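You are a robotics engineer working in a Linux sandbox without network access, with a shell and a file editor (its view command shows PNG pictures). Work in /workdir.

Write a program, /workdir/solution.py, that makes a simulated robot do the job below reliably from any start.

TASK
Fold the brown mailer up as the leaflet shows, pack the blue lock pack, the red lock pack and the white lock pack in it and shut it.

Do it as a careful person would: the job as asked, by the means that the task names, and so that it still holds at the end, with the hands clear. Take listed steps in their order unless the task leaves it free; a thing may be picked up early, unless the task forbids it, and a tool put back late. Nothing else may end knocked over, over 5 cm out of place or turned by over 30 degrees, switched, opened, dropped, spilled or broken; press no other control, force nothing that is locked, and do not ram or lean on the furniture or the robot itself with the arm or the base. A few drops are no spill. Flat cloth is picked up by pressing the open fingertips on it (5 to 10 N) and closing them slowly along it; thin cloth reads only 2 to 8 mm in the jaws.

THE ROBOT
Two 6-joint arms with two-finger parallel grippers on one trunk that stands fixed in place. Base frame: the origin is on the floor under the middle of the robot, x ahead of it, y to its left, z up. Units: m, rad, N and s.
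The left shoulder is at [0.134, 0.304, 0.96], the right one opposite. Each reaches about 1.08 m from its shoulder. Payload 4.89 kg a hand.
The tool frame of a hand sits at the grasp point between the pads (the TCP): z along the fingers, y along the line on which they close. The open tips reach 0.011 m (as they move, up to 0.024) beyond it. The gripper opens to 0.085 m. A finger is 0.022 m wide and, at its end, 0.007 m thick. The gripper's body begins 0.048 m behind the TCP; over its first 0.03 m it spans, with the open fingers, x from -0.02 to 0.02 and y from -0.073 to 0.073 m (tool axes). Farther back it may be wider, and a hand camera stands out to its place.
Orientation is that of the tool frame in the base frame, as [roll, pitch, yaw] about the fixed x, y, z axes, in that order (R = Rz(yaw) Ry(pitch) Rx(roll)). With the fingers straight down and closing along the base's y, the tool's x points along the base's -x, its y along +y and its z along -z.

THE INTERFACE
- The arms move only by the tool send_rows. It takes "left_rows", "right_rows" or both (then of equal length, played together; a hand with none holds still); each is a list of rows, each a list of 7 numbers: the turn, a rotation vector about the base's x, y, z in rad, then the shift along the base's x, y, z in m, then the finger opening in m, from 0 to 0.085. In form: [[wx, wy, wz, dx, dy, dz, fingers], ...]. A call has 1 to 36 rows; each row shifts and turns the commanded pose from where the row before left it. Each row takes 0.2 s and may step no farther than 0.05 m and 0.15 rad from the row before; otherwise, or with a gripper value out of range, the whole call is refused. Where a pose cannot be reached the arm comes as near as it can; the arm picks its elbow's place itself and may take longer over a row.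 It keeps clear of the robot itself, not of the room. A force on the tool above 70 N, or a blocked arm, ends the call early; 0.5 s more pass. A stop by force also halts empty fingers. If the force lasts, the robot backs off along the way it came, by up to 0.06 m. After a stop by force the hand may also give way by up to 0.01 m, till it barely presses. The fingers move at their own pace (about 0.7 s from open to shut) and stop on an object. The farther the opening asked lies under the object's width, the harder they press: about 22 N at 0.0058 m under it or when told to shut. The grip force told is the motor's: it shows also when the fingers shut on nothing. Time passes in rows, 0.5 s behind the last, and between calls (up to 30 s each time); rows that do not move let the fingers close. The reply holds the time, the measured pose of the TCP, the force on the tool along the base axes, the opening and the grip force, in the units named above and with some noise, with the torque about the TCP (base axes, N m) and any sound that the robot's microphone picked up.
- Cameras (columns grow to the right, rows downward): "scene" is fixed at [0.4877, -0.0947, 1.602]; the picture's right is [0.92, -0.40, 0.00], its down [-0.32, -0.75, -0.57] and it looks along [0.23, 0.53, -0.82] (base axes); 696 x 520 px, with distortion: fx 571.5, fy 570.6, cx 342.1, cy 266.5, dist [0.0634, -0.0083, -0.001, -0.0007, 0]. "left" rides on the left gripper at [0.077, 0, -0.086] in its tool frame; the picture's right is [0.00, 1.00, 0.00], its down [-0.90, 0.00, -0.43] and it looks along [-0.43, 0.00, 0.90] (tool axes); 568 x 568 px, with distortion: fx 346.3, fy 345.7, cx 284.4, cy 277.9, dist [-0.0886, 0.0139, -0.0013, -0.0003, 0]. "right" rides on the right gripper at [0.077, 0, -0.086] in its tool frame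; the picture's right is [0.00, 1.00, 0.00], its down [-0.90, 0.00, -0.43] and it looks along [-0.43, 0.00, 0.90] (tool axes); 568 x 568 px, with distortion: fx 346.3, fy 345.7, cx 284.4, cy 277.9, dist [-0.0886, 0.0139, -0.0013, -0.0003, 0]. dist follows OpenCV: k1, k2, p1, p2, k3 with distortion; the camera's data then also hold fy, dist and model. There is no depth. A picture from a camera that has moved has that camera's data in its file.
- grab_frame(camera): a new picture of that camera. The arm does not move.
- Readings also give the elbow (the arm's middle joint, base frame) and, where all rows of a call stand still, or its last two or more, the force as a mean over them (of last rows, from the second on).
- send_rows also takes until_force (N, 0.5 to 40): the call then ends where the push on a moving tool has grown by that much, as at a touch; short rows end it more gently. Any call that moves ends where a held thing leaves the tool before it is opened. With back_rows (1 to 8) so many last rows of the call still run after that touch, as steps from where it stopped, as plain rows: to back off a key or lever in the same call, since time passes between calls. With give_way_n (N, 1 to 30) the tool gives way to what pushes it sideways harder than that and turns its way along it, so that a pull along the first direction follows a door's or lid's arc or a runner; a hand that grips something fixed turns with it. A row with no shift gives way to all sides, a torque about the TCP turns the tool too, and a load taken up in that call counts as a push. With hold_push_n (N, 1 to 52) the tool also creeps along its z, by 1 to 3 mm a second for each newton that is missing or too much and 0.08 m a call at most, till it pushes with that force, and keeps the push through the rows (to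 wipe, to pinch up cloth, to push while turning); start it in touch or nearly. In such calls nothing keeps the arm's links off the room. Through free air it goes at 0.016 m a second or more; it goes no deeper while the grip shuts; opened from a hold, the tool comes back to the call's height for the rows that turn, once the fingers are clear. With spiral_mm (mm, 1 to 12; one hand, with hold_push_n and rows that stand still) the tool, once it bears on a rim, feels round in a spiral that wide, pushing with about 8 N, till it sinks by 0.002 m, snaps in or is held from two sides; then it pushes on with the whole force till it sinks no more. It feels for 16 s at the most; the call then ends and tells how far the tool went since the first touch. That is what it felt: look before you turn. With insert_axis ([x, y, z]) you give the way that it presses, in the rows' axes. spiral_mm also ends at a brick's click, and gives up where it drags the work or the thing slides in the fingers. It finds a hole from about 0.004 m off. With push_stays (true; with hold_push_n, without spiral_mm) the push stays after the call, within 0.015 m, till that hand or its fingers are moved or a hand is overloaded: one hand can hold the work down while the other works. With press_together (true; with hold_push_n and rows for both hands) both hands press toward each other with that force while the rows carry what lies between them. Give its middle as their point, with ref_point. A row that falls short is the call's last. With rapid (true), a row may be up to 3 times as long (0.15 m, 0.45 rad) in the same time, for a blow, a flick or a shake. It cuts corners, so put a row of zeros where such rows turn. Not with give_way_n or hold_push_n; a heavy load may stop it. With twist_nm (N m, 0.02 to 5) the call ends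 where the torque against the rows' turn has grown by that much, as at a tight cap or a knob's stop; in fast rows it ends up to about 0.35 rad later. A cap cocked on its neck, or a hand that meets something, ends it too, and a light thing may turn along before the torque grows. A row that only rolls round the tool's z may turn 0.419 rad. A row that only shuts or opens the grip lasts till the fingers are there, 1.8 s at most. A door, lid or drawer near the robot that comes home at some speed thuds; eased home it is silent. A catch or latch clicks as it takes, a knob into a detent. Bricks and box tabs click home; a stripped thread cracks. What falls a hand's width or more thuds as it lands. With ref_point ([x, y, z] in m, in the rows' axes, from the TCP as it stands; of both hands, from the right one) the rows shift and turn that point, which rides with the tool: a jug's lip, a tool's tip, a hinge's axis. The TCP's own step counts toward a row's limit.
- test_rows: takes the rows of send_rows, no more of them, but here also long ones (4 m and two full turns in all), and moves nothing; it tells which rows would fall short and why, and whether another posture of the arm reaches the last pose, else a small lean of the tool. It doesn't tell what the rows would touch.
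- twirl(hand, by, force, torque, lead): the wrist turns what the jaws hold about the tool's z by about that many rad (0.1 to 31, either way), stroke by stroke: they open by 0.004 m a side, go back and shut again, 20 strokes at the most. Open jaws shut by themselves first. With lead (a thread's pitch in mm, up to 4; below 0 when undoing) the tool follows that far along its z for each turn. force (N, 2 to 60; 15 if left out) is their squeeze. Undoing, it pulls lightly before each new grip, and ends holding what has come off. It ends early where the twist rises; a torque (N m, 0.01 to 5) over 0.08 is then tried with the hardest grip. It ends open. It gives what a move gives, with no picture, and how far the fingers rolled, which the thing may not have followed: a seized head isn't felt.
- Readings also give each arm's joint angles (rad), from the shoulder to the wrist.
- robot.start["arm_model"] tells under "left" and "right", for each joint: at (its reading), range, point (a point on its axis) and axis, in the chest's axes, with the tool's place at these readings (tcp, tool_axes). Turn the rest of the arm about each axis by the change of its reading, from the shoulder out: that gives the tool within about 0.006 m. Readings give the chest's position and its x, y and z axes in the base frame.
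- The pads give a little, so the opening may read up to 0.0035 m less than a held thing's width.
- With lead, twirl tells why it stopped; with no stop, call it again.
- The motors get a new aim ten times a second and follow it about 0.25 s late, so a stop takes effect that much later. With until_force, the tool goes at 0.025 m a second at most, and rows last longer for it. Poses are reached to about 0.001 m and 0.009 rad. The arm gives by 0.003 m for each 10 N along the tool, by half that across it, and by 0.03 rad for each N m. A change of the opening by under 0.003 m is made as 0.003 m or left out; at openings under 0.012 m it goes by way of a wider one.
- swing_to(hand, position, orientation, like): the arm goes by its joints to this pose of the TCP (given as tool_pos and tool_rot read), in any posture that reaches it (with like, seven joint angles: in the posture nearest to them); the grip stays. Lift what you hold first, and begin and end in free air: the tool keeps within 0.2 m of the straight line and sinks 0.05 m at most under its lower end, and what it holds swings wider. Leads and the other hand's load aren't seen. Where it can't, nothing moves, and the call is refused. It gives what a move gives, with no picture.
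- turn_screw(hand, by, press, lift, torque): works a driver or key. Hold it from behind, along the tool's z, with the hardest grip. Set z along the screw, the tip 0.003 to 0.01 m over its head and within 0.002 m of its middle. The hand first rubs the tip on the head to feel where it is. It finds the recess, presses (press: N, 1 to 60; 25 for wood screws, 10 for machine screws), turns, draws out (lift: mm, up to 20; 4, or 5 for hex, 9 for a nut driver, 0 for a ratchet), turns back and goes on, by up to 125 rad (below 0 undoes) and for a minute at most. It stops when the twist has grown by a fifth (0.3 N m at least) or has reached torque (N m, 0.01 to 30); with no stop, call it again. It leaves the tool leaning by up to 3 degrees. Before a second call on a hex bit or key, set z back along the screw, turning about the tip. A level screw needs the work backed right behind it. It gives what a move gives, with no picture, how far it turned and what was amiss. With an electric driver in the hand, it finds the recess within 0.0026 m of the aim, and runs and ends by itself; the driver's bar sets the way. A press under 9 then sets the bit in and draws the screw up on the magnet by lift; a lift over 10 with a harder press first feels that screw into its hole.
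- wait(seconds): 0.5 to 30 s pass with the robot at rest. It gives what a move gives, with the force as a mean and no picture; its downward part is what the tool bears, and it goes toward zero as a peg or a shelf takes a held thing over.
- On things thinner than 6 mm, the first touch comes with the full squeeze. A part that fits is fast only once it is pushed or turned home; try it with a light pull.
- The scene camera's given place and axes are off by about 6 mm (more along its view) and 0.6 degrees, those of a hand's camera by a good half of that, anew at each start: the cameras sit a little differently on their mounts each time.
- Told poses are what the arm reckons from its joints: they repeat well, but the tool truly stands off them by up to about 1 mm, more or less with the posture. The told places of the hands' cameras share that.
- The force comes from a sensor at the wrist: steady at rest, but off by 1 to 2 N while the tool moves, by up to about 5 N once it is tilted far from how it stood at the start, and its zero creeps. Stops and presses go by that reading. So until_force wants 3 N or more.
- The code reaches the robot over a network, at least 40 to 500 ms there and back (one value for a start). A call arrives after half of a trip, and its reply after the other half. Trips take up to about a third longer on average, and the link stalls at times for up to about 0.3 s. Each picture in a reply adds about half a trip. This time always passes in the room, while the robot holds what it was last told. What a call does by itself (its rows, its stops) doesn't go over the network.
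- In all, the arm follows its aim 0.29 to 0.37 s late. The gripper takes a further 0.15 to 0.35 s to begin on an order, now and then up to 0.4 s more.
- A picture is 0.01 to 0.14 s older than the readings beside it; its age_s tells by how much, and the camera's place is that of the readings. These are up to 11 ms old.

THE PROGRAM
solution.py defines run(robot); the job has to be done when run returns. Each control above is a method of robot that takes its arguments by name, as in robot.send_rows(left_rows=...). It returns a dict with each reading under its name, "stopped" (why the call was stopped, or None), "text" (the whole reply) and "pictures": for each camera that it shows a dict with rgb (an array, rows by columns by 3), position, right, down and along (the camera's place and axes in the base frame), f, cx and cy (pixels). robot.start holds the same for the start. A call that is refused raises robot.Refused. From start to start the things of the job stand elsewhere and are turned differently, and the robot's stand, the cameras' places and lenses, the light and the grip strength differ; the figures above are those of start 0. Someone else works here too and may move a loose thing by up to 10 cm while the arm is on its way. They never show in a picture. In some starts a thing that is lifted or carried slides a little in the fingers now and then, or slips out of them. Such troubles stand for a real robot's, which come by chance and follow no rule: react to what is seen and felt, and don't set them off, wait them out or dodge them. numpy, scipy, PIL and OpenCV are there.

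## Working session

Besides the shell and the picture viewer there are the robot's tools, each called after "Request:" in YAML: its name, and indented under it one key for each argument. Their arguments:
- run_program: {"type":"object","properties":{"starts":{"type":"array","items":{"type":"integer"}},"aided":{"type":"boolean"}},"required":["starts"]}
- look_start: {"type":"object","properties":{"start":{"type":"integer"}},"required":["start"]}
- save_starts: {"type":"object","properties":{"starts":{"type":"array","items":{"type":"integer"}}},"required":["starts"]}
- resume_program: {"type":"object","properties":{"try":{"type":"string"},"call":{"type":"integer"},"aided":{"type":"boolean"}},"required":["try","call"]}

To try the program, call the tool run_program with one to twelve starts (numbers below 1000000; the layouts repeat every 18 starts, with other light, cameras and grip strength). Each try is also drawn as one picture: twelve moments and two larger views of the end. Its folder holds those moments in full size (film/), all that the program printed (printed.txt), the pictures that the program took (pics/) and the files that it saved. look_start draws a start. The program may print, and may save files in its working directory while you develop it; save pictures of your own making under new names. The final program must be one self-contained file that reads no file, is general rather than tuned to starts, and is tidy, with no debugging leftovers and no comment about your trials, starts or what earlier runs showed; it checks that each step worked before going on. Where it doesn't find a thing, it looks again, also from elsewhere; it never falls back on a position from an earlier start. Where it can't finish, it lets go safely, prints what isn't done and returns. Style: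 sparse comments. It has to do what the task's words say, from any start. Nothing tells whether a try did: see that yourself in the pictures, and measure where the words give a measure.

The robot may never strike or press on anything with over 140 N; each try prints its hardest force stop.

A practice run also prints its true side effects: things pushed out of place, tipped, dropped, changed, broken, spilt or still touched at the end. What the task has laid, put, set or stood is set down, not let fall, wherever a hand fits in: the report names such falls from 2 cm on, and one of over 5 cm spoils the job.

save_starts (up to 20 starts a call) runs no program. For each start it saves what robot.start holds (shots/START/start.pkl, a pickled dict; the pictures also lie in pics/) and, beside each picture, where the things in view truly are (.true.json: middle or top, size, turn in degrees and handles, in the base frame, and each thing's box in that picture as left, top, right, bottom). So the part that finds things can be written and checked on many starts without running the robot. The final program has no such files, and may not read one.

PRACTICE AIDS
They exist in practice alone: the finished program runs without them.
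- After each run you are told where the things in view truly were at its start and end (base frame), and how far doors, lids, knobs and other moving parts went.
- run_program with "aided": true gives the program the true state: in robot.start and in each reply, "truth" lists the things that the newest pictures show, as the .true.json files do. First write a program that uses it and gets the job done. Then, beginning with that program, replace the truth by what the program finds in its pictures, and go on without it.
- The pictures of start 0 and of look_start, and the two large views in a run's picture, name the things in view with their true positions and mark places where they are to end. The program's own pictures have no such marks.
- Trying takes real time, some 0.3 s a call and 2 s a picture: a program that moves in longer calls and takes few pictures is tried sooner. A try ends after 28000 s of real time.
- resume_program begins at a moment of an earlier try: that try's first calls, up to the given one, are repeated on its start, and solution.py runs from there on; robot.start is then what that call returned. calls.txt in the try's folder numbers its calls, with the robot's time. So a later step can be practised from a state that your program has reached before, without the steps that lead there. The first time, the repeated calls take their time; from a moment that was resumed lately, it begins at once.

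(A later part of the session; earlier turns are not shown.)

```bash
cd /workdir/dev && cat job.py | sed -n 1,360p
```

```text
class Job:
    """M is the mailer's frame: x along the creases of its front and back walls, y towards its lid. B lies on the bench's edge."""

    def __init__(self, robot):
        self.rig, self.robot = Rig(robot), robot
        self.rig.bench = BENCH_GUESS
        self.mounts = {c: np.zeros(6) for c in HANDS + ('scene',)}
        self.M, self.B, self.angles, self.packs, self.packed, self.locked = None, None, {}, {}, [], set()
        self.seen, self.handled, self.passed, self.tries = None, None, set(), Counter()

    # Looking

    def snap(self, camera):
        balls = [self.rig.body(h, self.rig.measured(h)) for h in HANDS]
        screens = np.vstack([b[0] for b in balls]), np.concatenate([b[1] for b in balls])
        return View(self.robot.grab_frame(camera=camera)['pictures'][camera], camera, self.mounts[camera], screens)

    def gaze(self, h, target, distance, azimuth, tilt, roll=0):
        """A pose from which the hand's camera sees the target; it gives way towards the arm till it is in reach."""
        home = self.rig.home(h, target)
        for t in np.linspace(0, 1, 9):
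            a = azimuth + wrap(home - azimuth) * t
            for lean in np.arange(tilt, max(tilt, 25 + 45 * t) + 1, 6):
                ray = -heading(a) * sin(lean) - UP * cos(lean)
                R = turn(ray, roll) @ tool(a, a, lean - 11)
                pose = Pose(target - distance * ray - R @ vec(77, 0, -97), R, OPEN)
                if self.rig.ease(h, pose) > 0.15:
                    return pose
        raise Trouble(f'the {h} hand cannot look there')

    def view_from(self, h, *where):
        self.rig.travel(h, self.gaze(h, *where))
        return self.snap(h)

    def park(self, h):
        self.rig.travel(h, Pose(self.rig.base[h] + vec(330, -240 * SIDE[h], 130), tool(180 - 35 * SIDE[h]), OPEN))

    def overviews(self, point):
        """Views from above, first over a point and then to both sides of it."""
        for shift in (0, 260, -260):
            target = point + shift * heading(self.B.yaw if self.B else bearing(point) - 90)
            for h in sorted(HANDS, key=lambda h: norm(self.rig.base[h] - target)):
                self.park(OTHER[h])
                with suppress(Trouble):
                    yield self.view_from(h, target, 400, self.rig.home(h, target), 10)
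                    break

    def find_mailer(self, forms):
        """Searches the whole bench for the mailer, folded in one of these ways."""
        for h in HANDS:
            self.park(h)
        scene = self.snap('scene')
        middle = scene.eye + scene.told[2] * (self.rig.bench - scene.eye[2]) / scene.told[2, 2]
        views, best = [], (0.0, None, None)
        for view in itertools.chain([scene], self.overviews(self.B.at(0, 100) if self.B else middle)):
            views.append(view)
            for some, angles in itertools.product((views[-1:], views), forms):
                best = max(best, (*spot_mailer(some, middle, 480, angles, range(0, 360, 8)), angles), key=lambda found: found[0])
            if best[0] > 0.66:
                break
        if best[0] < 0.4:
            raise Trouble('the mailer was not found')
        return Shape(*best[1:])

    def look(self):
        """Finds the mailer, the angles of its creases and the packs anew."""
        guesses = [Shape(self.M, dict(self.angles)), self.seen]
        for spread, tilt in ((52, 40), (30, 30), (65, 45), (52, 40)):
            target, distance = guesses[0].M.at(0, 45, 25), 390 if self.angles.get('front', 0) < 45 else 330
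            for h in sorted(HANDS, key=lambda h: norm(self.rig.aim[h].tip - target)):
                self.rig.travel(h, self.gaze(h, target, distance, self.B.yaw - 90 + spread * SIDE[h], tilt))
            views = [self.snap(h) for h in HANDS]
            shape, quality = track(views, guesses)
            if quality > GOOD_FIT:
                break
            forms = [guess.angles for guess in guesses[:2]]
            guesses = [shape] + guesses[:2] if quality > 0.45 else [self.find_mailer(forms)] + guesses[:2]
        else:
            raise Trouble('the mailer cannot be made out')
        self.seen, self.M, self.angles = shape, shape.M, dict(shape.angles)
        self.locked = {s for s in self.locked if self.rolled(s)}
        if self.angles['lid'] < 25:
            self.follow_packs(views)
        self.expect({})

    def confirm(self):
        """Checks that the mailer lies where the hands take it to be."""
        shape, views = Shape(self.M, self.angles), [self.snap(h) for h in HANDS]
        if settle(shape, views, [], (5, 3, 2))[1] < 0.3:
            raise Trouble('the mailer has moved')

    def expect(self, angles, M=None):
        self.angles.update(angles)
        self.M = M or self.M
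        packs = [P.at(0, y, P.height) for P in self.packs.values() for y in (-20, 0, 20)]
        self.rig.keep_off = np.vstack([surface(self.M, self.angles)] + packs)

    def finder(self, colour, views):
        return PackFinder(views, colour, Shape(self.M, self.angles), self.B)

    def sight_pack(self, colour, views, middle, half):
        score, P = self.finder(colour, views).find(middle, half)
        if score > 0.47:
            P.o[2] = self.rig.bench + BOARD * (panel_at(self.M.local(P.o)) == 0)
            self.packs[colour] = P
        return score > 0.47

    def seek_pack(self, colour, views):
        """Finds a pack in these views, else in new ones."""
        last = self.packs[colour].o if colour in self.packs else self.B.at(0, 200)
        last = vec(*last[:2], self.rig.bench)
        if not self.sight_pack(colour, views, last, 150) and not self.sight_pack(colour, views, self.B.at(0, 200), 480):
            for view in itertools.chain(self.overviews(last), self.overviews(self.B.at(0, 260))):
                if self.sight_pack(colour, [view], self.B.at(0, 200), 480):
                    return
            raise Trouble(f'the {colour} pack was not found')

    def follow_packs(self, views):
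        """Notes which packs lie in their places in the tray, and seeks those that were handled or are seen to be gone."""
        for colour in COLOURS:
            if colour in self.packed or colour == self.handled:
                if not (colour in self.packed and self.sight_pack(colour, views, self.M.at(0, 4, BOARD), 60)):
                    self.seek_pack(colour, views)
            else:
                seen, likeness = self.finder(colour, views).top(self.packs[colour])
                if seen > 0.9 and likeness < 0.15:
                    self.seek_pack(colour, views)
        self.packed, self.handled = list(itertools.takewhile(self.in_place, COLOURS)), None

    def in_place(self, colour):
        P = self.packs[colour]
        x, y, _ = self.M.local(P.o)
        return self.rolled(-1) and self.rolled(1) and -66 < x < dict(zip(COLOURS, (-18, 9, 66)))[colour] and abs(y) < 17 and abs(sin(P.yaw - self.M.yaw)) < 0.35

    def calibrate(self):
        """Finds the flat blank from all round, and with it the bench's height and how the hand cameras sit."""
        rig = self.rig
        for _ in range(3):
            M, views = self.find_mailer([{}]).M, []
            target = M.at(0, 50)
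            for h in HANDS:
                self.mounts[h][:] = 0
                for distance, side, tilt, roll in ((400, -55, 28, -25), (340, 0, 38, 80), (400, 55, 28, 25), (430, 0, 8, 0)):
                    views.append(self.view_from(h, target, distance, rig.home(h, target) + side, tilt, roll))
                self.park(h)
            _, M = max((spot_mailer(views, M.o + rise * UP, 60, {}, M.yaw + np.arange(-12, 13, 3)) for rise in range(-45, 46, 15)), key=lambda found: found[0])
            self.seen, quality = settle(Shape(M, {}), views, [], (20, 14, 8, 5, 3, 2, 2), calibrate=True)
            if quality > 0.78:
                self.M, rig.bench = self.seen.M, self.seen.M.o[2]
                return views
        raise Trouble('the flat mailer cannot be made out')

    def survey(self):
        """Finds the blank, the bench's edge and the packs."""
        rig, views = self.rig, self.calibrate()
        edge = bench_edge(views, self.M.o, vec(0, 0, rig.bench)) or bench_edge(views + list(self.overviews(self.M.o)), self.M.o, vec(0, 0, rig.bench))
        if edge is None:
            raise Trouble("the bench's edge was not found")
        for h in HANDS:
            target = edge.at(SIDE[h] * 270, 170)
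            views.append(self.view_from(h, target, 430, rig.home(h, target), 8))
            self.park(h)
        self.B = bench_edge([v for v in views if edge.local(v.eye)[1] > -10] or views, self.M.o, vec(0, 0, rig.bench)) or edge
        for colour in COLOURS:
            if not self.sight_pack(colour, views, self.B.at(0, 200), 480):
                self.seek_pack(colour, views[-2:])
        chart = Chart(views, self.B, 560, 4.0)
        room = cv2.distanceTransform(chart.bare().astype(np.uint8), cv2.DIST_L2, 5) * chart.cell
        self.spots = chart.points[::3, ::3][room[::3, ::3] > 48]
        self.choose_places(chart)
        self.expect({})

    def reach(self, stage, frame, s):
        return min(self.rig.ease(HAND[side], *poses) for side, poses in stage(frame, s))

    def choose_places(self, chart):
        """Picks by the arms' reach where the mailer lies for its walls (S), its sides (F) and its lid (G)."""
        B, shifts, flat = self.B, range(-120, 121, 10), surface(Frame(vec(0, 0, 0), 0), {})[::4]
        clutter = chart.points[cv2.morphologyEx((chart.seen() & ~chart.bare()).astype(np.uint8), cv2.MORPH_OPEN, np.ones((4, 4))) > 0][::3]
        loose = np.vstack([surface(self.M, {})] + [P.at(0, y) for P in self.packs.values() for y in (-25, 0, 25)])
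        clutter = np.vstack([clutter[(B.local(clutter)[:, 1] > 20) & (cdist(clutter, loose).min(1) > 45)], B.at(0, 1000)])

        def pick(options, stage, outline):
            def score(option):
                frame, s, cost = option
                cramped = max(0, 45 - cdist(frame.at(outline), clutter).min())
                return min(self.reach(stage, frame, s), 0.3) - cost - abs(B.local(frame.o)[0]) / 2000 - cramped / 100
            return max(options, key=score)[:2]

        self.S, self.lid_side = pick([(B.sub(x, 35, -90 * s), s, 0) for x in shifts for s in (-1, 1)], wall_reach, flat)
        F = pick([(B.sub(x, 11), 0, 0) for x in shifts], side_reach, flat)[0]
        self.F = {s: pick([(F, s, -0.12)] + [(B.sub(x, 11), s, 0) for x in shifts], side_reach, flat)[0] for s in (-1, 1)}
        self.G, self.near = pick([(B.sub(x, max(62, 4 + 90 * sin(abs(a)) + 48 * cos(a)), a), s, abs(a) / 500)
                                  for x in shifts[::2] for a in range(-20, 21, 5) for s in (-1, 1)], lid_reach, flat[np.abs(flat[:, 0]) < 130])

    # Touching

    def press(self, h, pose, force):
        """Comes straight down on the card at pose and pushes with about that force."""
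        rig = self.rig
        pose = pose.moved(11 * abs(pose.R[2, 0]) * UP)
        rig.travel(h, pose.moved((75 if pose.tip[2] < rig.bench + 25 else 40) * UP))
        rig.go(h, pose.moved(6 * UP), step=10, until_force=6)
        rig.move(h, rest=4)
        zero, depth = rig.force(h)[2], force / 2.8
        for _ in range(4):
            rig.go(h, pose.moved(-depth * UP), step=5, rest=3)
            felt = rig.force(h)[2] - zero
            if abs(felt - force) < 0.15 * force:
                break
            depth += np.clip((force - felt) / max(1.5, felt / depth), -5, 6)
        if felt < 0.5 * force:
            raise Trouble(f'the {h} hand found nothing to press on')
        self.confirm()

    def lift(self, h, height=90):
        self.rig.move(h, self.rig.aim[h].moved(20 * UP), step=10)
        self.rig.move(h, self.rig.aim[h].moved((height - 20) * UP))

    def approach(self, h, pose, distance=70, hold=None):
        """Comes in along the fingers, and no farther if they meet something. Before that the other hand takes its hold."""
        self.rig.travel(h, pose.back(distance))
        if hold:
            self.press(OTHER[h], *hold)
        self.rig.go(h, pose, step=10, until_force=8)

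    def withdraw(self):
        """Takes both hands out of the work, setting down first what they carry."""
        rig = self.rig
        for h in sorted(HANDS, key=lambda h: rig.aim[h].R[2, 2], reverse=True):
            aim = rig.aim[h]
            if rig.carrying == h and rig.gap(h) > aim.gap + 2:
                rig.move(h, aim.moved((rig.bench + 6 - aim.tip[2]) * UP), step=8, until_force=4)
            if rig.last[h + '_grasp_force'] > 5 and rig.gap(h) > 1.5:
                rig.move(h, rig.aim[h].opened(min(OPEN, rig.gap(h) + 14)), rest=4)
            if aim.tip[2] < rig.bench + 170:
                away = UP if aim.R[2, 2] < -0.8 else -aim.R[:, 2]
                rig.move(h, rig.aim[h].moved(25 * away), step=10)
                rig.move(h, rig.aim[h].moved(85 * away), step=20)
        rig.carrying = None

    def edge_at(self, point, way):
        """How far the bench's edge lies from a point of the mailer, going one way in the mailer's frame."""
        return -self.B.local(self.M.at(point))[1] / (self.M.R @ way @ self.B.R[:, 1])

    # Moving the mailer

    def bring(self, goal, there):
        for _ in range(8):
            if there():
                return
            (self.carry if self.angles.get('front', 0) > 60 else self.drag)(goal)
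            self.look()
        raise Trouble('the mailer could not be brought into place')

    def near_to(self, goal, distance, angle):
        return norm(self.M.o - goal.o) < distance and abs(wrap(self.M.yaw - goal.yaw)) < angle

    def bring_to_edge(self, s, x):
        """Moves the tray till its front overhangs the bench as far as a finger needs, out to x on side s."""
        self.bring(self.F[s], lambda: self.near_to(self.F[s], 24, 5) and all(3 < self.edge_at(vec(a, 0, 0), vec(0, -1, 0)) < 18 for a in (0, s * x)))

    def bring_onto_bench(self, stage):
        def there():
            corners = self.B.local(self.M.at([(x, -WALL_Y, 0) for x in (-SIDE_X, SIDE_X)]))
            return corners[:, 1].min() > -8 and self.reach(stage, self.M, self.near) > min(0.05, self.reach(stage, self.G, self.near) - 0.1) \
                and abs(wrap(self.M.yaw - self.G.yaw)) < 25
        self.bring(self.G, there)

    def drag(self, goal):
        """Slides the flat blank with the open fingertips on one of its side walls; it lags behind their turn."""
        rig, lag = self.rig, np.clip(0.2 * wrap(goal.yaw - self.M.yaw), -12, 12)
        frames, plans = self.M.towards(goal.sub(0, 0, lag), pivot=40), []
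        y, gap = (0, 72) if self.angles.get('back', 0) < 30 else (-16, 46)
        for h, s, camera in itertools.product(HANDS, (-1, 1), (0, 180)):
            way = []
            for F in frames:
                pose = F.pose(vec(s * 112, y, BOARD), tool(camera), gap)
                if self.B.local(pose.tip)[1] < 58 or abs(wrap(F.yaw - self.M.yaw)) > 80 or rig.ease(h, *way[-1:], pose, pose.moved(75 * UP)) < 0.1:
                    break
                way.append(pose)
            plans.append((len(way), rig.ease(h, *way), h, way))
        n, _, h, way = max(plans, key=lambda p: p[:2])
        if n < 3:
            raise Trouble('the blank cannot be reached')
        self.park(OTHER[h])
        self.press(h, way[0], 12)
        depth = rig.aim[h].tip - way[0].tip
        rig.go(h, *[p.moved(depth) for p in way[1:]], step=12.1, rest=3)
        self.expect({}, frames[n - 1].sub(0, 0, -lag * n / len(frames)))
        self.lift(h)

    def carry(self, goal):
        """Carries the tray by its front wall; with packs in it, it slides."""
        rig, wall, frames = self.rig, self.angles['front'], self.M.towards(goal)
        x, up, lift = (22, 27, 1) if self.packed else (0, 17, 7)
        tip = vec(x, -WALL_Y - up * cos(wall), 1.5 + up * sin(wall))
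        plans = [(h, [F.pose(tip, tool(camera, -90, 90 - wall), 0) for F in frames]) for h in HANDS for camera in (0, 180)]
        h, way = max(plans, key=lambda p: rig.ease(p[0], p[1][0].back(60), *p[1], p[1][-1].back(90)))
        self.park(OTHER[h])
        self.approach(h, way[0].opened(30), 60)
        rig.go(h, way[0], rest=4)
        if 1 < rig.gap(h) < 7:
            rig.carrying = h
            stopped = rig.move(h, *[p.moved(lift * UP) for p in way], way[-1], step=15, rest=2)
            rig.carrying = None
            at = min(range(len(way)), key=lambda i: norm(way[i].tip - rig.aim[h].tip))
            self.expect({}, frames[at] if stopped else goal)
        rig.move(h, rig.aim[h].opened(30), rest=4)
        rig.go(h, rig.aim[h].back(90))

    # Folding. A crease springs back to about three fifths of its widest bend, so each is bent to `top` and held.

    def fold_wall(self, w, top):
        rig, s = self.rig, self.lid_side
        h, name, end = HAND[s * w], *(('back', 223) if w > 0 else ('front', -92.5))

        def inset(y):
            return self.edge_at(vec(0, y, 0), s * ALONG_X)

        self.bring(self.S, lambda: self.near_to(self.S, 25, 6) and all(27 < inset(y) < 45 - 3 * w for y in (0, end)))
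        M, start = self.M, self.angles.get(name, 0)
        x = min(69 - 3 * w, inset(end) + 26)
        if w > 0:
            keys = np.array([(0, 160, x), (30, 152, x), (70, 148, 50), (98, 135, 10), (101, 35, -10), (top, 35, -10)])
        else:
            keys = np.array([(5, 35, x), (55, 35, x), (105, 35, 59), (top, 35, 59)])
        keys = [a + (b - a) * t for a, b in zip(keys, keys[1:]) for t in np.arange(7) / 6]
        flap = start + min(0, self.angles.get('lid', 0)) * (w > 0)
        keys = [key for key in keys if key[0] >= min(flap - 12, 70)]
        under = Pose(M.at(s * x, end - 3 * w, -34 - w), wall_pose(M, s, w, 0, 0, 0).R, 0)
        self.park(OTHER[h])
        self.approach(h, under if flap < 15 else wall_pose(M, s, w, keys[0][0] - 8, *keys[0][1:]), 80, (wall_hold(M, s, w), 32 - 4 * w))
        way = [wall_pose(M, s, w, *key) for key in keys]
        rig.go(h, *way, step=15, rest=3)
        for _ in range(4):
            short = way[-1].tip - rig.measured(h, 0).tip
            if norm(short) < 1 or norm(rig.aim[h].tip - way[-1].tip) > 15:
                break
            rig.go(h, rig.aim[h].moved(short * min(1.2, 6 / norm(short))), step=3, rest=3)
        rig.wait(12)
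        rig.go(h, *[wall_pose(M, s, w, a, np.interp(a, [80, top], [28, 35]), keys[-1][2]) for a in arc(top, 75, 15)], step=10)
        ear = -33 if w > 0 else -15
        self.expect({name: 88, (name + ' ear', -1): ear, (name + ' ear', 1): ear, **({'lid': -22} if w > 0 else {})})
        rig.go(h, rig.aim[h].moved(M.R @ vec(s * 40, 120, 0)) if w > 0 else rig.aim[h].back(70))
        self.lift(OTHER[h])

    def fold_ears(self, s, top):
        rig, h = self.rig, HAND[s]
        self.bring_to_edge(s, 110)
        self.park(h)
        self.press(OTHER[h], base_hold(self.M, -s, 12), 26)
        for w, name in ((1, 'back'), (-1, 'front')):
            ear, wall = (name + ' ear', s), self.angles[name]
            if self.angles[ear] > EAR_IN:
                continue
            start = max(0, self.angles[ear] - 10)
            self.approach(h, ear_pose(self.M, s, w, wall, start, 8 + 42 * sin(max(0, -self.angles[ear])), 27), 60)
```

```bash
cd /workdir/dev && cat job.py | sed -n 361,700p; cat main.py
```

```text
            rig.go(h, *[ear_pose(self.M, s, w, wall, a) for a in arc(start - 1, top, 12)], step=10, rest=3)
            rig.wait(4)
            rig.go(h, *[ear_pose(self.M, s, w, wall, a) for a in arc(top, 85, 20)], ear_pose(self.M, s, w, wall, 80, 6), step=12)
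            self.expect({ear: 93, name: min(wall, 83)})
            rig.go(h, rig.aim[h].back(70))
        self.lift(OTHER[h])

    def square_back(self, s):
        """Pushes a back wall that leans out upright, by its lid."""
        rig, h, wall, lid = self.rig, HAND[s], self.angles['back'], self.angles['lid']
        self.park(OTHER[h])
        self.approach(h, lid_push(self.M, s, wall, lid, 14), 60, (base_hold(self.M, -s, 18), 22))
        rig.go(h, lid_push(self.M, s, wall, lid), lid_push(self.M, s, 91, min(lid, -18) + 14), step=5, rest=5)
        rig.go(h, lid_push(self.M, s, 88, lid, 12), step=8)
        self.expect({'back': 89})
        rig.go(h, rig.aim[h].back(70))
        self.lift(OTHER[h])

    def roll_side(self, s):
        """Raises a side, curls it over the ears and squeezes its inner wall home."""
        rig, h = self.rig, HAND[s]
        self.bring_to_edge(s, 180)
        self.locked.discard(s)
        M, start, rig.clicks = self.M, self.angles.get(('outer', s), 0), 0
        curl = self.angles.get(('top', s), 0) + self.angles.get(('inner', s), 0)
        curled = curl > 45
        y = max(-42, -self.edge_at(vec(s * 190, 0, 0), vec(0, -1, 0)) - 25)
        if curled:
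            ready = side_fork(M, s, 45, 40, 100 + 47 * cos(start), min(44, 47 * sin(start) + 4))
        else:
            ready = M.pose(vec(s * 183, y, -33), tool(-90, outward(s), 45), 0) if start < 20 else side_pose(M, s, start - 12, y)
        self.park(OTHER[h])
        self.approach(h, ready, 80, (base_hold(M, -s, 12), 26))
        if not curled:
            rig.go(h, *[side_pose(M, s, a, y) for a in arc(start - 5, 88)], step=12, rest=2)
            rig.go(h, side_fork(M, s, 45, 40, 126, 44), step=7, rest=3)
        # The upper finger must bear on the inner wall before the other hand lets go.
        low = np.interp(curl, [45, 100], [33, 13])
        rig.go(h, side_fork(M, s, 45, 40, 105, (42 + low) / 2 + 4), side_fork(M, s, 45, 40, 91, low), step=6, rest=2)
        self.expect({('outer', s): 90, ('top', s): 50, ('inner', s): max(10, curl - 40)})
        self.lift(OTHER[h])
        self.park(OTHER[h])
        rig.go(h, *[side_fork(M, s, a, 40, 90.5, np.interp(a, [0, 45], [33, low])) for a in arc(45, 0, 5)], rest=2)
        # Sliding down as it closes, the inner finger draws the tab into its slot.
        for gap, x, z in ((34, 90.5, 26), (26, 90, 21), (19, 90, 17), (13, 90, 15), (7, 88.5, 15), (7, 88.5, 3)):
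            rig.go(h, side_fork(M, s, 0, gap, x, z), step=1.5, rest=3)
        self.expect({('top', s): 76, ('inner', s): 103, ('front ear', s): 89, ('back ear', s): 89})
        rig.go(h, side_fork(M, s, 0, 36, 103, 14), rest=4)
        rig.go(h, rig.aim[h].back(70))
        self.lock_side(s, 24)

    def lock_side(self, s, force):
        """Presses a rolled side down till its tab clicks into the base."""
        h = HAND[s]
        self.park(OTHER[h])
        self.press(h, wall_top(self.M, s), force)
        self.lift(h, 50)
        if self.rig.clicks:
            self.locked.add(s)
            self.expect({('top', s): 92, ('inner', s): 87, 'front': 87, 'back': 87})

    def fold_wing(self, s, top):
        """Starts the fold with the wing between the fingers, since a plain push would swing the lid instead."""
        rig, h = self.rig, HAND[s]
        self.bring_onto_bench(lid_reach)
        start = self.angles.get(('wing', s), 0)
        yaw = np.clip(start, 32, 62) if start < 70 else 32

        def fork(angle, *rest):
            return wing_fork(self.M, s, self.angles['back'], self.angles['lid'] + 8 * min(0, cos(angle)), angle, *rest)

        ready = fork(yaw, yaw, 52, 14, 31 if start < 20 else 24) if start < 70 else fork(start, yaw, 30, 27, 10)
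        self.approach(h, ready, 70, (base_hold(self.M, -s, 27), 24))
        if start < 70:
            rig.go(h, *[fork(yaw, yaw, gap, 14, clear) for gap, clear in ((36, 20), (20, 9), (7, 2))], step=4, rest=2)
            rig.go(h, *[fork(a, a, 7, 14, 2) for a in arc(yaw, 62, 6)], fork(62, 62, 7, 25), step=5)
            rig.go(h, *[fork(62, 62, gap, 25) for gap in (15, 23, 30)], step=2, rest=2)
            start = yaw = 62
        rig.go(h, *[fork(a, np.interp(a, [62, 100], [yaw, 32]), 30) for a in arc(start, top, 7)], step=10, rest=3)
        rig.wait(5)
        rig.go(h, *[fork(a, 32, 30) for a in arc(top, 85, 20)], fork(80, 32, 30, 29, 6), step=12)
        self.expect({('wing', s): 95})
        rig.go(h, rig.aim[h].back(70))
        self.lift(OTHER[h])

    def fold_tuck(self, top):
        """Bends the tuck flap, and with it leans the lid back out of the way of the packs."""
        rig, s = self.rig, self.near
        self.bring_onto_bench(lid_reach)
        h, start = HAND[s], self.angles.get('tuck', 0)

        def grip(angle, gap=7):
            return tuck_grip(self.M, s, self.angles['back'], np.interp(angle, [max(start, 55), top], [self.angles['lid'], -50]), angle, gap)

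        self.approach(h, grip(start, 40), 60, (base_hold(self.M, -s, 27), 24))
        rig.go(h, grip(start), rest=4)
        rig.go(h, *[grip(a) for a in arc(start, top)], rest=2)
        rig.wait(5)
        rig.go(h, *[grip(a) for a in arc(top, 62)])
        rig.go(h, rig.aim[h].opened(25), rest=3)
        self.expect({'tuck': 58, 'lid': -28})
        rig.go(h, rig.aim[h].back(60))
        self.lift(OTHER[h])

    def swing_lid(self, s):
        """Swings the lid over with the tuck flap pinched inwards, so that the flap goes in behind the front wall."""
        rig, M, h, start = self.rig, self.M, HAND[s], min(40, self.angles['back'] + self.angles['lid'] - 100)
        self.approach(h, lid_fork(M, s, start, 0, 72, 62 - start), 55)
        rig.go(h, *[lid_fork(M, s, a, 0, 72, np.interp(a, [start, 45], [62 - start, 26])) for a in arc(start, 45)], rest=2)
        rig.go(h, *[lid_fork(M, s, 45, 0, gap, 26) for gap in arc(72, 46, 4.5)], rest=2)
        rig.go(h, *[lid_fork(M, s, 45, a) for a in np.repeat([58, 75, 88, 98, 110], 2)])
        for pinch in (122, 129):
            rig.go(h, *[lid_fork(M, s, a, pinch) for a in (45, 45, 50, 54)], step=8, rest=3)
            if not rig.move(h, *[lid_fork(M, s, a, pinch) for a in arc(54, 72, 3)], until_force=7):
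                break
            rig.go(h, lid_fork(M, s, 45, pinch), step=8)
        else:
            raise Trouble('the tuck flap does not go in')
        gap, slant = rig.aim[h].gap, 90 - 72 + tool_angles(rig.aim[h].R)[2]
        rig.go(h, *[lid_fork(M, s, np.interp(a, [0, slant], [84, 72]), pinch, gap, a) for a in arc(slant, 0, 6)], rest=2)

    def shut(self):
        """Brings the tuck flap in, unless it is in already, and presses the lid home."""
        rig, s = self.rig, self.near
        self.bring_onto_bench(shut_reach)
        M, h = self.M, HAND[s]
        self.park(h)
        self.press(OTHER[h], rim_hold(M, -s), 30)
        if self.angles['lid'] > 62:
            rig.travel(h, M.pose(vec(0, -20, 110), tool(outward(s)), 24))
        else:
            self.swing_lid(s)
        gap = rig.aim[h].gap
        rig.go(h, M.pose(vec(0, -20, 55), tool(outward(s)), gap), step=4, rest=3)
        zero = rig.force(h)[2]
        for z in (50, 47, 44, 42):
            rig.go(h, M.pose(vec(0, -20, z), tool(outward(s)), gap), step=3, rest=3)
            if rig.force(h)[2] - zero > 7:
                break
        rig.wait(4)
        self.expect({'lid': 91, 'tuck': 89, 'back': 90})
        self.lift(h)
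        self.park(h)
        self.lift(OTHER[h])

    # Packs

    def grips(self, P, places, in_box=False, card=None, room=3):
        """Ways to take the pack at P and to set it down at one of the places, the easiest first."""
        rig, found = self.rig, []
        card = surface(self.M, self.angles) if card is None else card
        card = card[card[:, 2] > rig.bench + 12]
        styles = [(False, 12), (False, 22)] if in_box else itertools.product((False, True), (12, 22, 32, 42))
        for (crosswise, lean), h, flip, place in itertools.product(styles, HANDS, (0, 180), places):
            take, put = pack_grip(P.sub(0, 0, flip), lean, 52, crosswise), pack_grip(place, lean, 52, crosswise)
            ease = min(rig.ease(h, take.back(80), take, take.moved(35 * UP)), rig.ease(h, put, put.moved(75 * UP)))
            if ease > 0.03 + room / 200:
                poses = [take, take.back(40), take.back(80).opened(OPEN), take.moved(30 * UP)] + ([] if in_box else [put, put.moved(45 * UP).back(50)])
                free = min(pose.room(card) for pose in poses)
                deep = max(0, self.B.local(take.back(80).spheres()[0])[:, 1].max() - 330)
                if free > room:
                    found.append((min(ease, 0.4) - lean / 100 - deep / 200 + min(free, 25) / 100 - crosswise, h, flip, lean, crosswise, place))
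        return sorted(found, key=lambda g: -g[0])

    def handy(self, P, room):
        """Whether a pack there can go straight into the finished tray."""
        return bool(self.grips(P, [self.G], True, surface(self.G, OPEN_TRAY), room))

    def move_aside(self, colour, avoid):
        """Sets a pack on the nearest bare place that is clear of the points to avoid and in easy reach."""
        spots, others = self.spots, [P.o for c, P in self.packs.items() if c != colour]
        spots = spots[(cdist(spots[:, :2], avoid[:, :2]).min(1) > 68) & (cdist(spots, others).min(1) > 95) & (self.B.local(spots)[:, 1] < 310)]
        for spot in spots[np.argsort(np.linalg.norm(spots - self.packs[colour].o, axis=1))][::4]:
            places = [place for place in (Frame(spot, self.B.yaw + a) for a in (0, 45, -45, 90, -90)) if self.handy(place, 22)]
            if self.grips(self.packs[colour], places):
                if self.set_down(*self.take(colour, places, False)):
                    return
                break
        raise Trouble(f'there is no room for the {colour} pack')

    def take(self, colour, places, in_box):
        """Looks at a pack from close by, grips it and lifts it a little."""
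        rig = self.rig
        for _ in range(4):
            P = self.packs[colour]
            found = self.grips(P, places, in_box)
            if not found:
                raise Trouble(f'the {colour} pack is out of reach')
            _, h, flip, lean, crosswise, place = found[0]
            self.park(OTHER[h])
            rig.travel(h, pack_grip(P.sub(0, 0, flip), lean, OPEN, crosswise).back(80))
            self.handled, view = colour, self.snap(h)
            if not self.sight_pack(colour, [view], P.o, 45):
                self.seek_pack(colour, [view])
                self.expect({})
            elif norm(self.packs[colour].o - P.o) < 15 and abs(sin(self.packs[colour].yaw - P.yaw)) < 0.25:
                break
        else:
            raise Trouble(f'the {colour} pack does not stay where it is')
        Q = self.packs[colour]
        width = PACK_LENGTH if crosswise else Q.width
        take = pack_grip(Q.sub(0, 0, flip + 180 * (cos(Q.yaw - P.yaw) < 0)), lean, min(OPEN, width + 20), crosswise, Q.height - 8)
        rig.go(h, take.back(40))
        rig.go(h, take, step=10, until_force=6)
        rig.go(h, take.opened(width - 6), rest=5)
        if abs(rig.gap(h) - width) > 4:
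            raise Trouble(f'the {colour} pack is not in the fingers')
        self.packs[colour] = Pack(place.o, place.yaw, Q.width)
        self.expect({})
        rig.keep_off = rig.keep_off[np.linalg.norm(rig.keep_off - place.at(0, 0, Q.height), axis=1) > 21]
        rig.carrying = h
        rig.go(h, rig.aim[h].moved(30 * UP), step=15)
        return h, pack_grip(place, lean, width - 6, crosswise, Q.height - 8)

    def set_down(self, h, put, slide=None):
        """Lowers the pack till it touches and lets go; keeps it if it stops well above its place."""
        rig = self.rig
        if slide is None:
            rig.travel(h, put.moved(30 * UP))
        rig.move(h, put.moved(20 * UP), put.moved(-5 * UP), step=8, until_force=4)
        high = rig.measured(h, put.gap).tip[2] - put.tip[2]
        if rig.gap(h) < put.gap + 2:
            raise Trouble('the pack has slipped from the fingers')
        if high > 14:
            return False
        if slide is not None:
            rig.go(h, put.moved(slide + max(1.5, high) * UP), step=3, rest=2)
        rig.carrying = None
        rig.move(h, rig.aim[h].opened(rig.gap(h) + 4.5), rest=4)
        rig.go(h, rig.aim[h].moved(25 * UP), rig.aim[h].moved(45 * UP).back(50), step=15)
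        self.expect({})
        return True

    def swept(self):
        """Points of the bench that the mailer or a low hand has yet to pass over."""
        sides = [] if len(self.locked) == 2 else [-1, 1]
        stops = [self.M] + [self.S] * (self.angles.get('front', 0) < 45) + [self.F[s] for s in sides] + [self.G]
        frames = [F for a, b in zip(stops, stops[1:]) for F in a.towards(b, 25, 40 * (b is self.S))]
        low = surface(Frame(vec(0, 0, 0), 0), self.angles)[::3]
        hands = [self.F[s].at(s * x, y) for s in sides for x in range(0, 226, 25) for y in (20, 65)]
        return np.vstack([F.at(low[low[:, 2] < 45]) for F in frames] + hands)

    def in_the_way(self, colour):
        """Whether a pack should be moved now: it lies in the mailer's way, or the raised lid would cut it off."""
        P = self.packs[colour]
        if self.angles.get('tuck', 0) > 30 or colour in self.packed:
            return False
        outline = P.at([(x, y, 0) for x in (-17, 17) for y in (-33, 0, 33)])
        flat = self.angles.get('back', 0) < 30
        return cdist(outline[:, :2], self.swept()[:, :2]).min() < (20 if flat else 8) or flat and not self.handy(P, 12)

    def pack(self, colour):
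        """Lifts a pack in over a side wall. The second one nudges the first outwards, to make room for the third."""
        rig, M = self.rig, self.M
        x = max([(-39, 11, 43)[len(self.packed)]] + [M.local(self.packs[c].o)[0] + 45 for c in self.packed])
        slide = -2.5 - x if len(self.packed) == 1 else 0
        place = Frame(M.at(x, 4, BOARD), M.yaw)
        if not self.grips(self.packs[colour], [place], True):
            return self.move_aside(colour, surface(M, self.angles))
        h, put = self.take(colour, [place], True)
        start = M.local(rig.aim[h].tip)
        gate = put.moved(M.R @ vec(np.sign(start[0]) * 150 - x, -14, 0))
        hop = [gate.moved(56 * UP), put.moved(56 * UP - 14 * M.R[:, 1]), put.moved(54 * UP)]
        if abs(start[0]) > SIDE_X or abs(start[1]) > WALL_Y:
            rig.travel(h, gate.moved(27 * UP))
            rig.go(h, *hop, step=25, rest=1)
        else:
            rig.go(h, rig.aim[h].moved(26 * UP), hop[-1], step=15, rest=1)
        if self.set_down(h, put, slide * M.R[:, 0]):
            self.packed.append(colour)
        else:
            rig.go(h, *hop[::-1], gate.moved(27 * UP), step=25)
            raise Trouble('the pack does not go down to its place')

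    # The job

    def steps(self):
        """The leaflet's steps: a name, a test that is given some slack once the step has passed, and the k-th attempt."""
        def past(least, *creases):
            return lambda slack: all(self.angles.get(crease, 0) > least - slack for crease in creases)

        def unless_tried(name, times, done):
            return name, lambda slack: done(slack) or self.tries[name] >= times

        for c in COLOURS:
            yield f'move the {c} pack out of the way', lambda _, c=c: not self.in_the_way(c), lambda _, c=c: self.move_aside(c, self.swept())
        for w, wall in ((1, 'back'), (-1, 'front')):
            yield f'raise the {wall} wall', past(79, wall), lambda k, w=w: self.fold_wall(w, 158 + 2 * k)
        for s in (-1, 1):
            yield f'turn the {HAND[s]} ears in', past(EAR_IN, ('front ear', s), ('back ear', s)), lambda k, s=s: self.fold_ears(s, 162 + 3 * k)
        yield *unless_tried('square the back wall', 2, past(78, 'back')), lambda _: self.square_back(1)
        for s in (1, -1):
            yield f'roll the {HAND[s]} side over', lambda _, s=s: self.rolled(s), lambda _, s=s: self.roll_side(s)
            yield *unless_tried(f'lock the {HAND[s]} side', 2, lambda _, s=s: s in self.locked), lambda k, s=s: self.lock_side(s, 34 + 12 * k)
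        yield 'fold the first wing', past(89, ('wing', -self.near)), lambda k: self.fold_wing(-self.near, 163 + 3 * k)
        yield 'fold the tuck flap', past(42, 'tuck'), lambda k: self.fold_tuck(115 + 4 * k)
        yield 'fold the second wing', past(89, ('wing', self.near)), lambda k: self.fold_wing(self.near, 163 + 3 * k)
        for c in COLOURS:
            yield f'pack the {c} lock pack', lambda _, c=c: c in self.packed, lambda _, c=c: self.pack(c)
        yield 'shut the lid', lambda _: self.angles.get('back', 0) + self.angles.get('lid', 0) > 176, lambda _: self.shut()

    def rolled(self, s):
        return self.angles.get(('outer', s), 0) > 78 and sum(self.angles.get((part, s), 0) for part in ('outer', 'top', 'inner')) > 255

    def work(self):
        """Takes the first step that a look shows not to be done, till none is left."""
        steps = list(self.steps())
        while True:
            for name, done, act in steps:
                if not done(18 * (name in self.passed)):
                    break
                self.passed.add(name)
            else:
                return
            self.passed.discard(name)
            if self.tries[name] == 5:
                raise Trouble(f'could not {name}')
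            try:
                act(self.tries[name])
            except Trouble as trouble:
                print(f'{name}: {trouble}')
                self.withdraw()
            self.tries[name] += 1
            try:
                self.look()
            except Trouble as trouble:
                print(f'looking again: {trouble}')
                self.withdraw()
                self.look()


BENCH_GUESS, EAR_IN, COLOURS = 740.0, 80, ('blue', 'red', 'white')


def run(robot):
    job = Job(robot)
    try:
        job.survey()
        job.work()
        print('The mailer is folded, packed and shut.')
    except Trouble as trouble:
        job.withdraw()
        print(f'Stopped: {trouble}. Not done:', ', '.join(name for name, _, _ in job.steps() if name not in job.passed))
```

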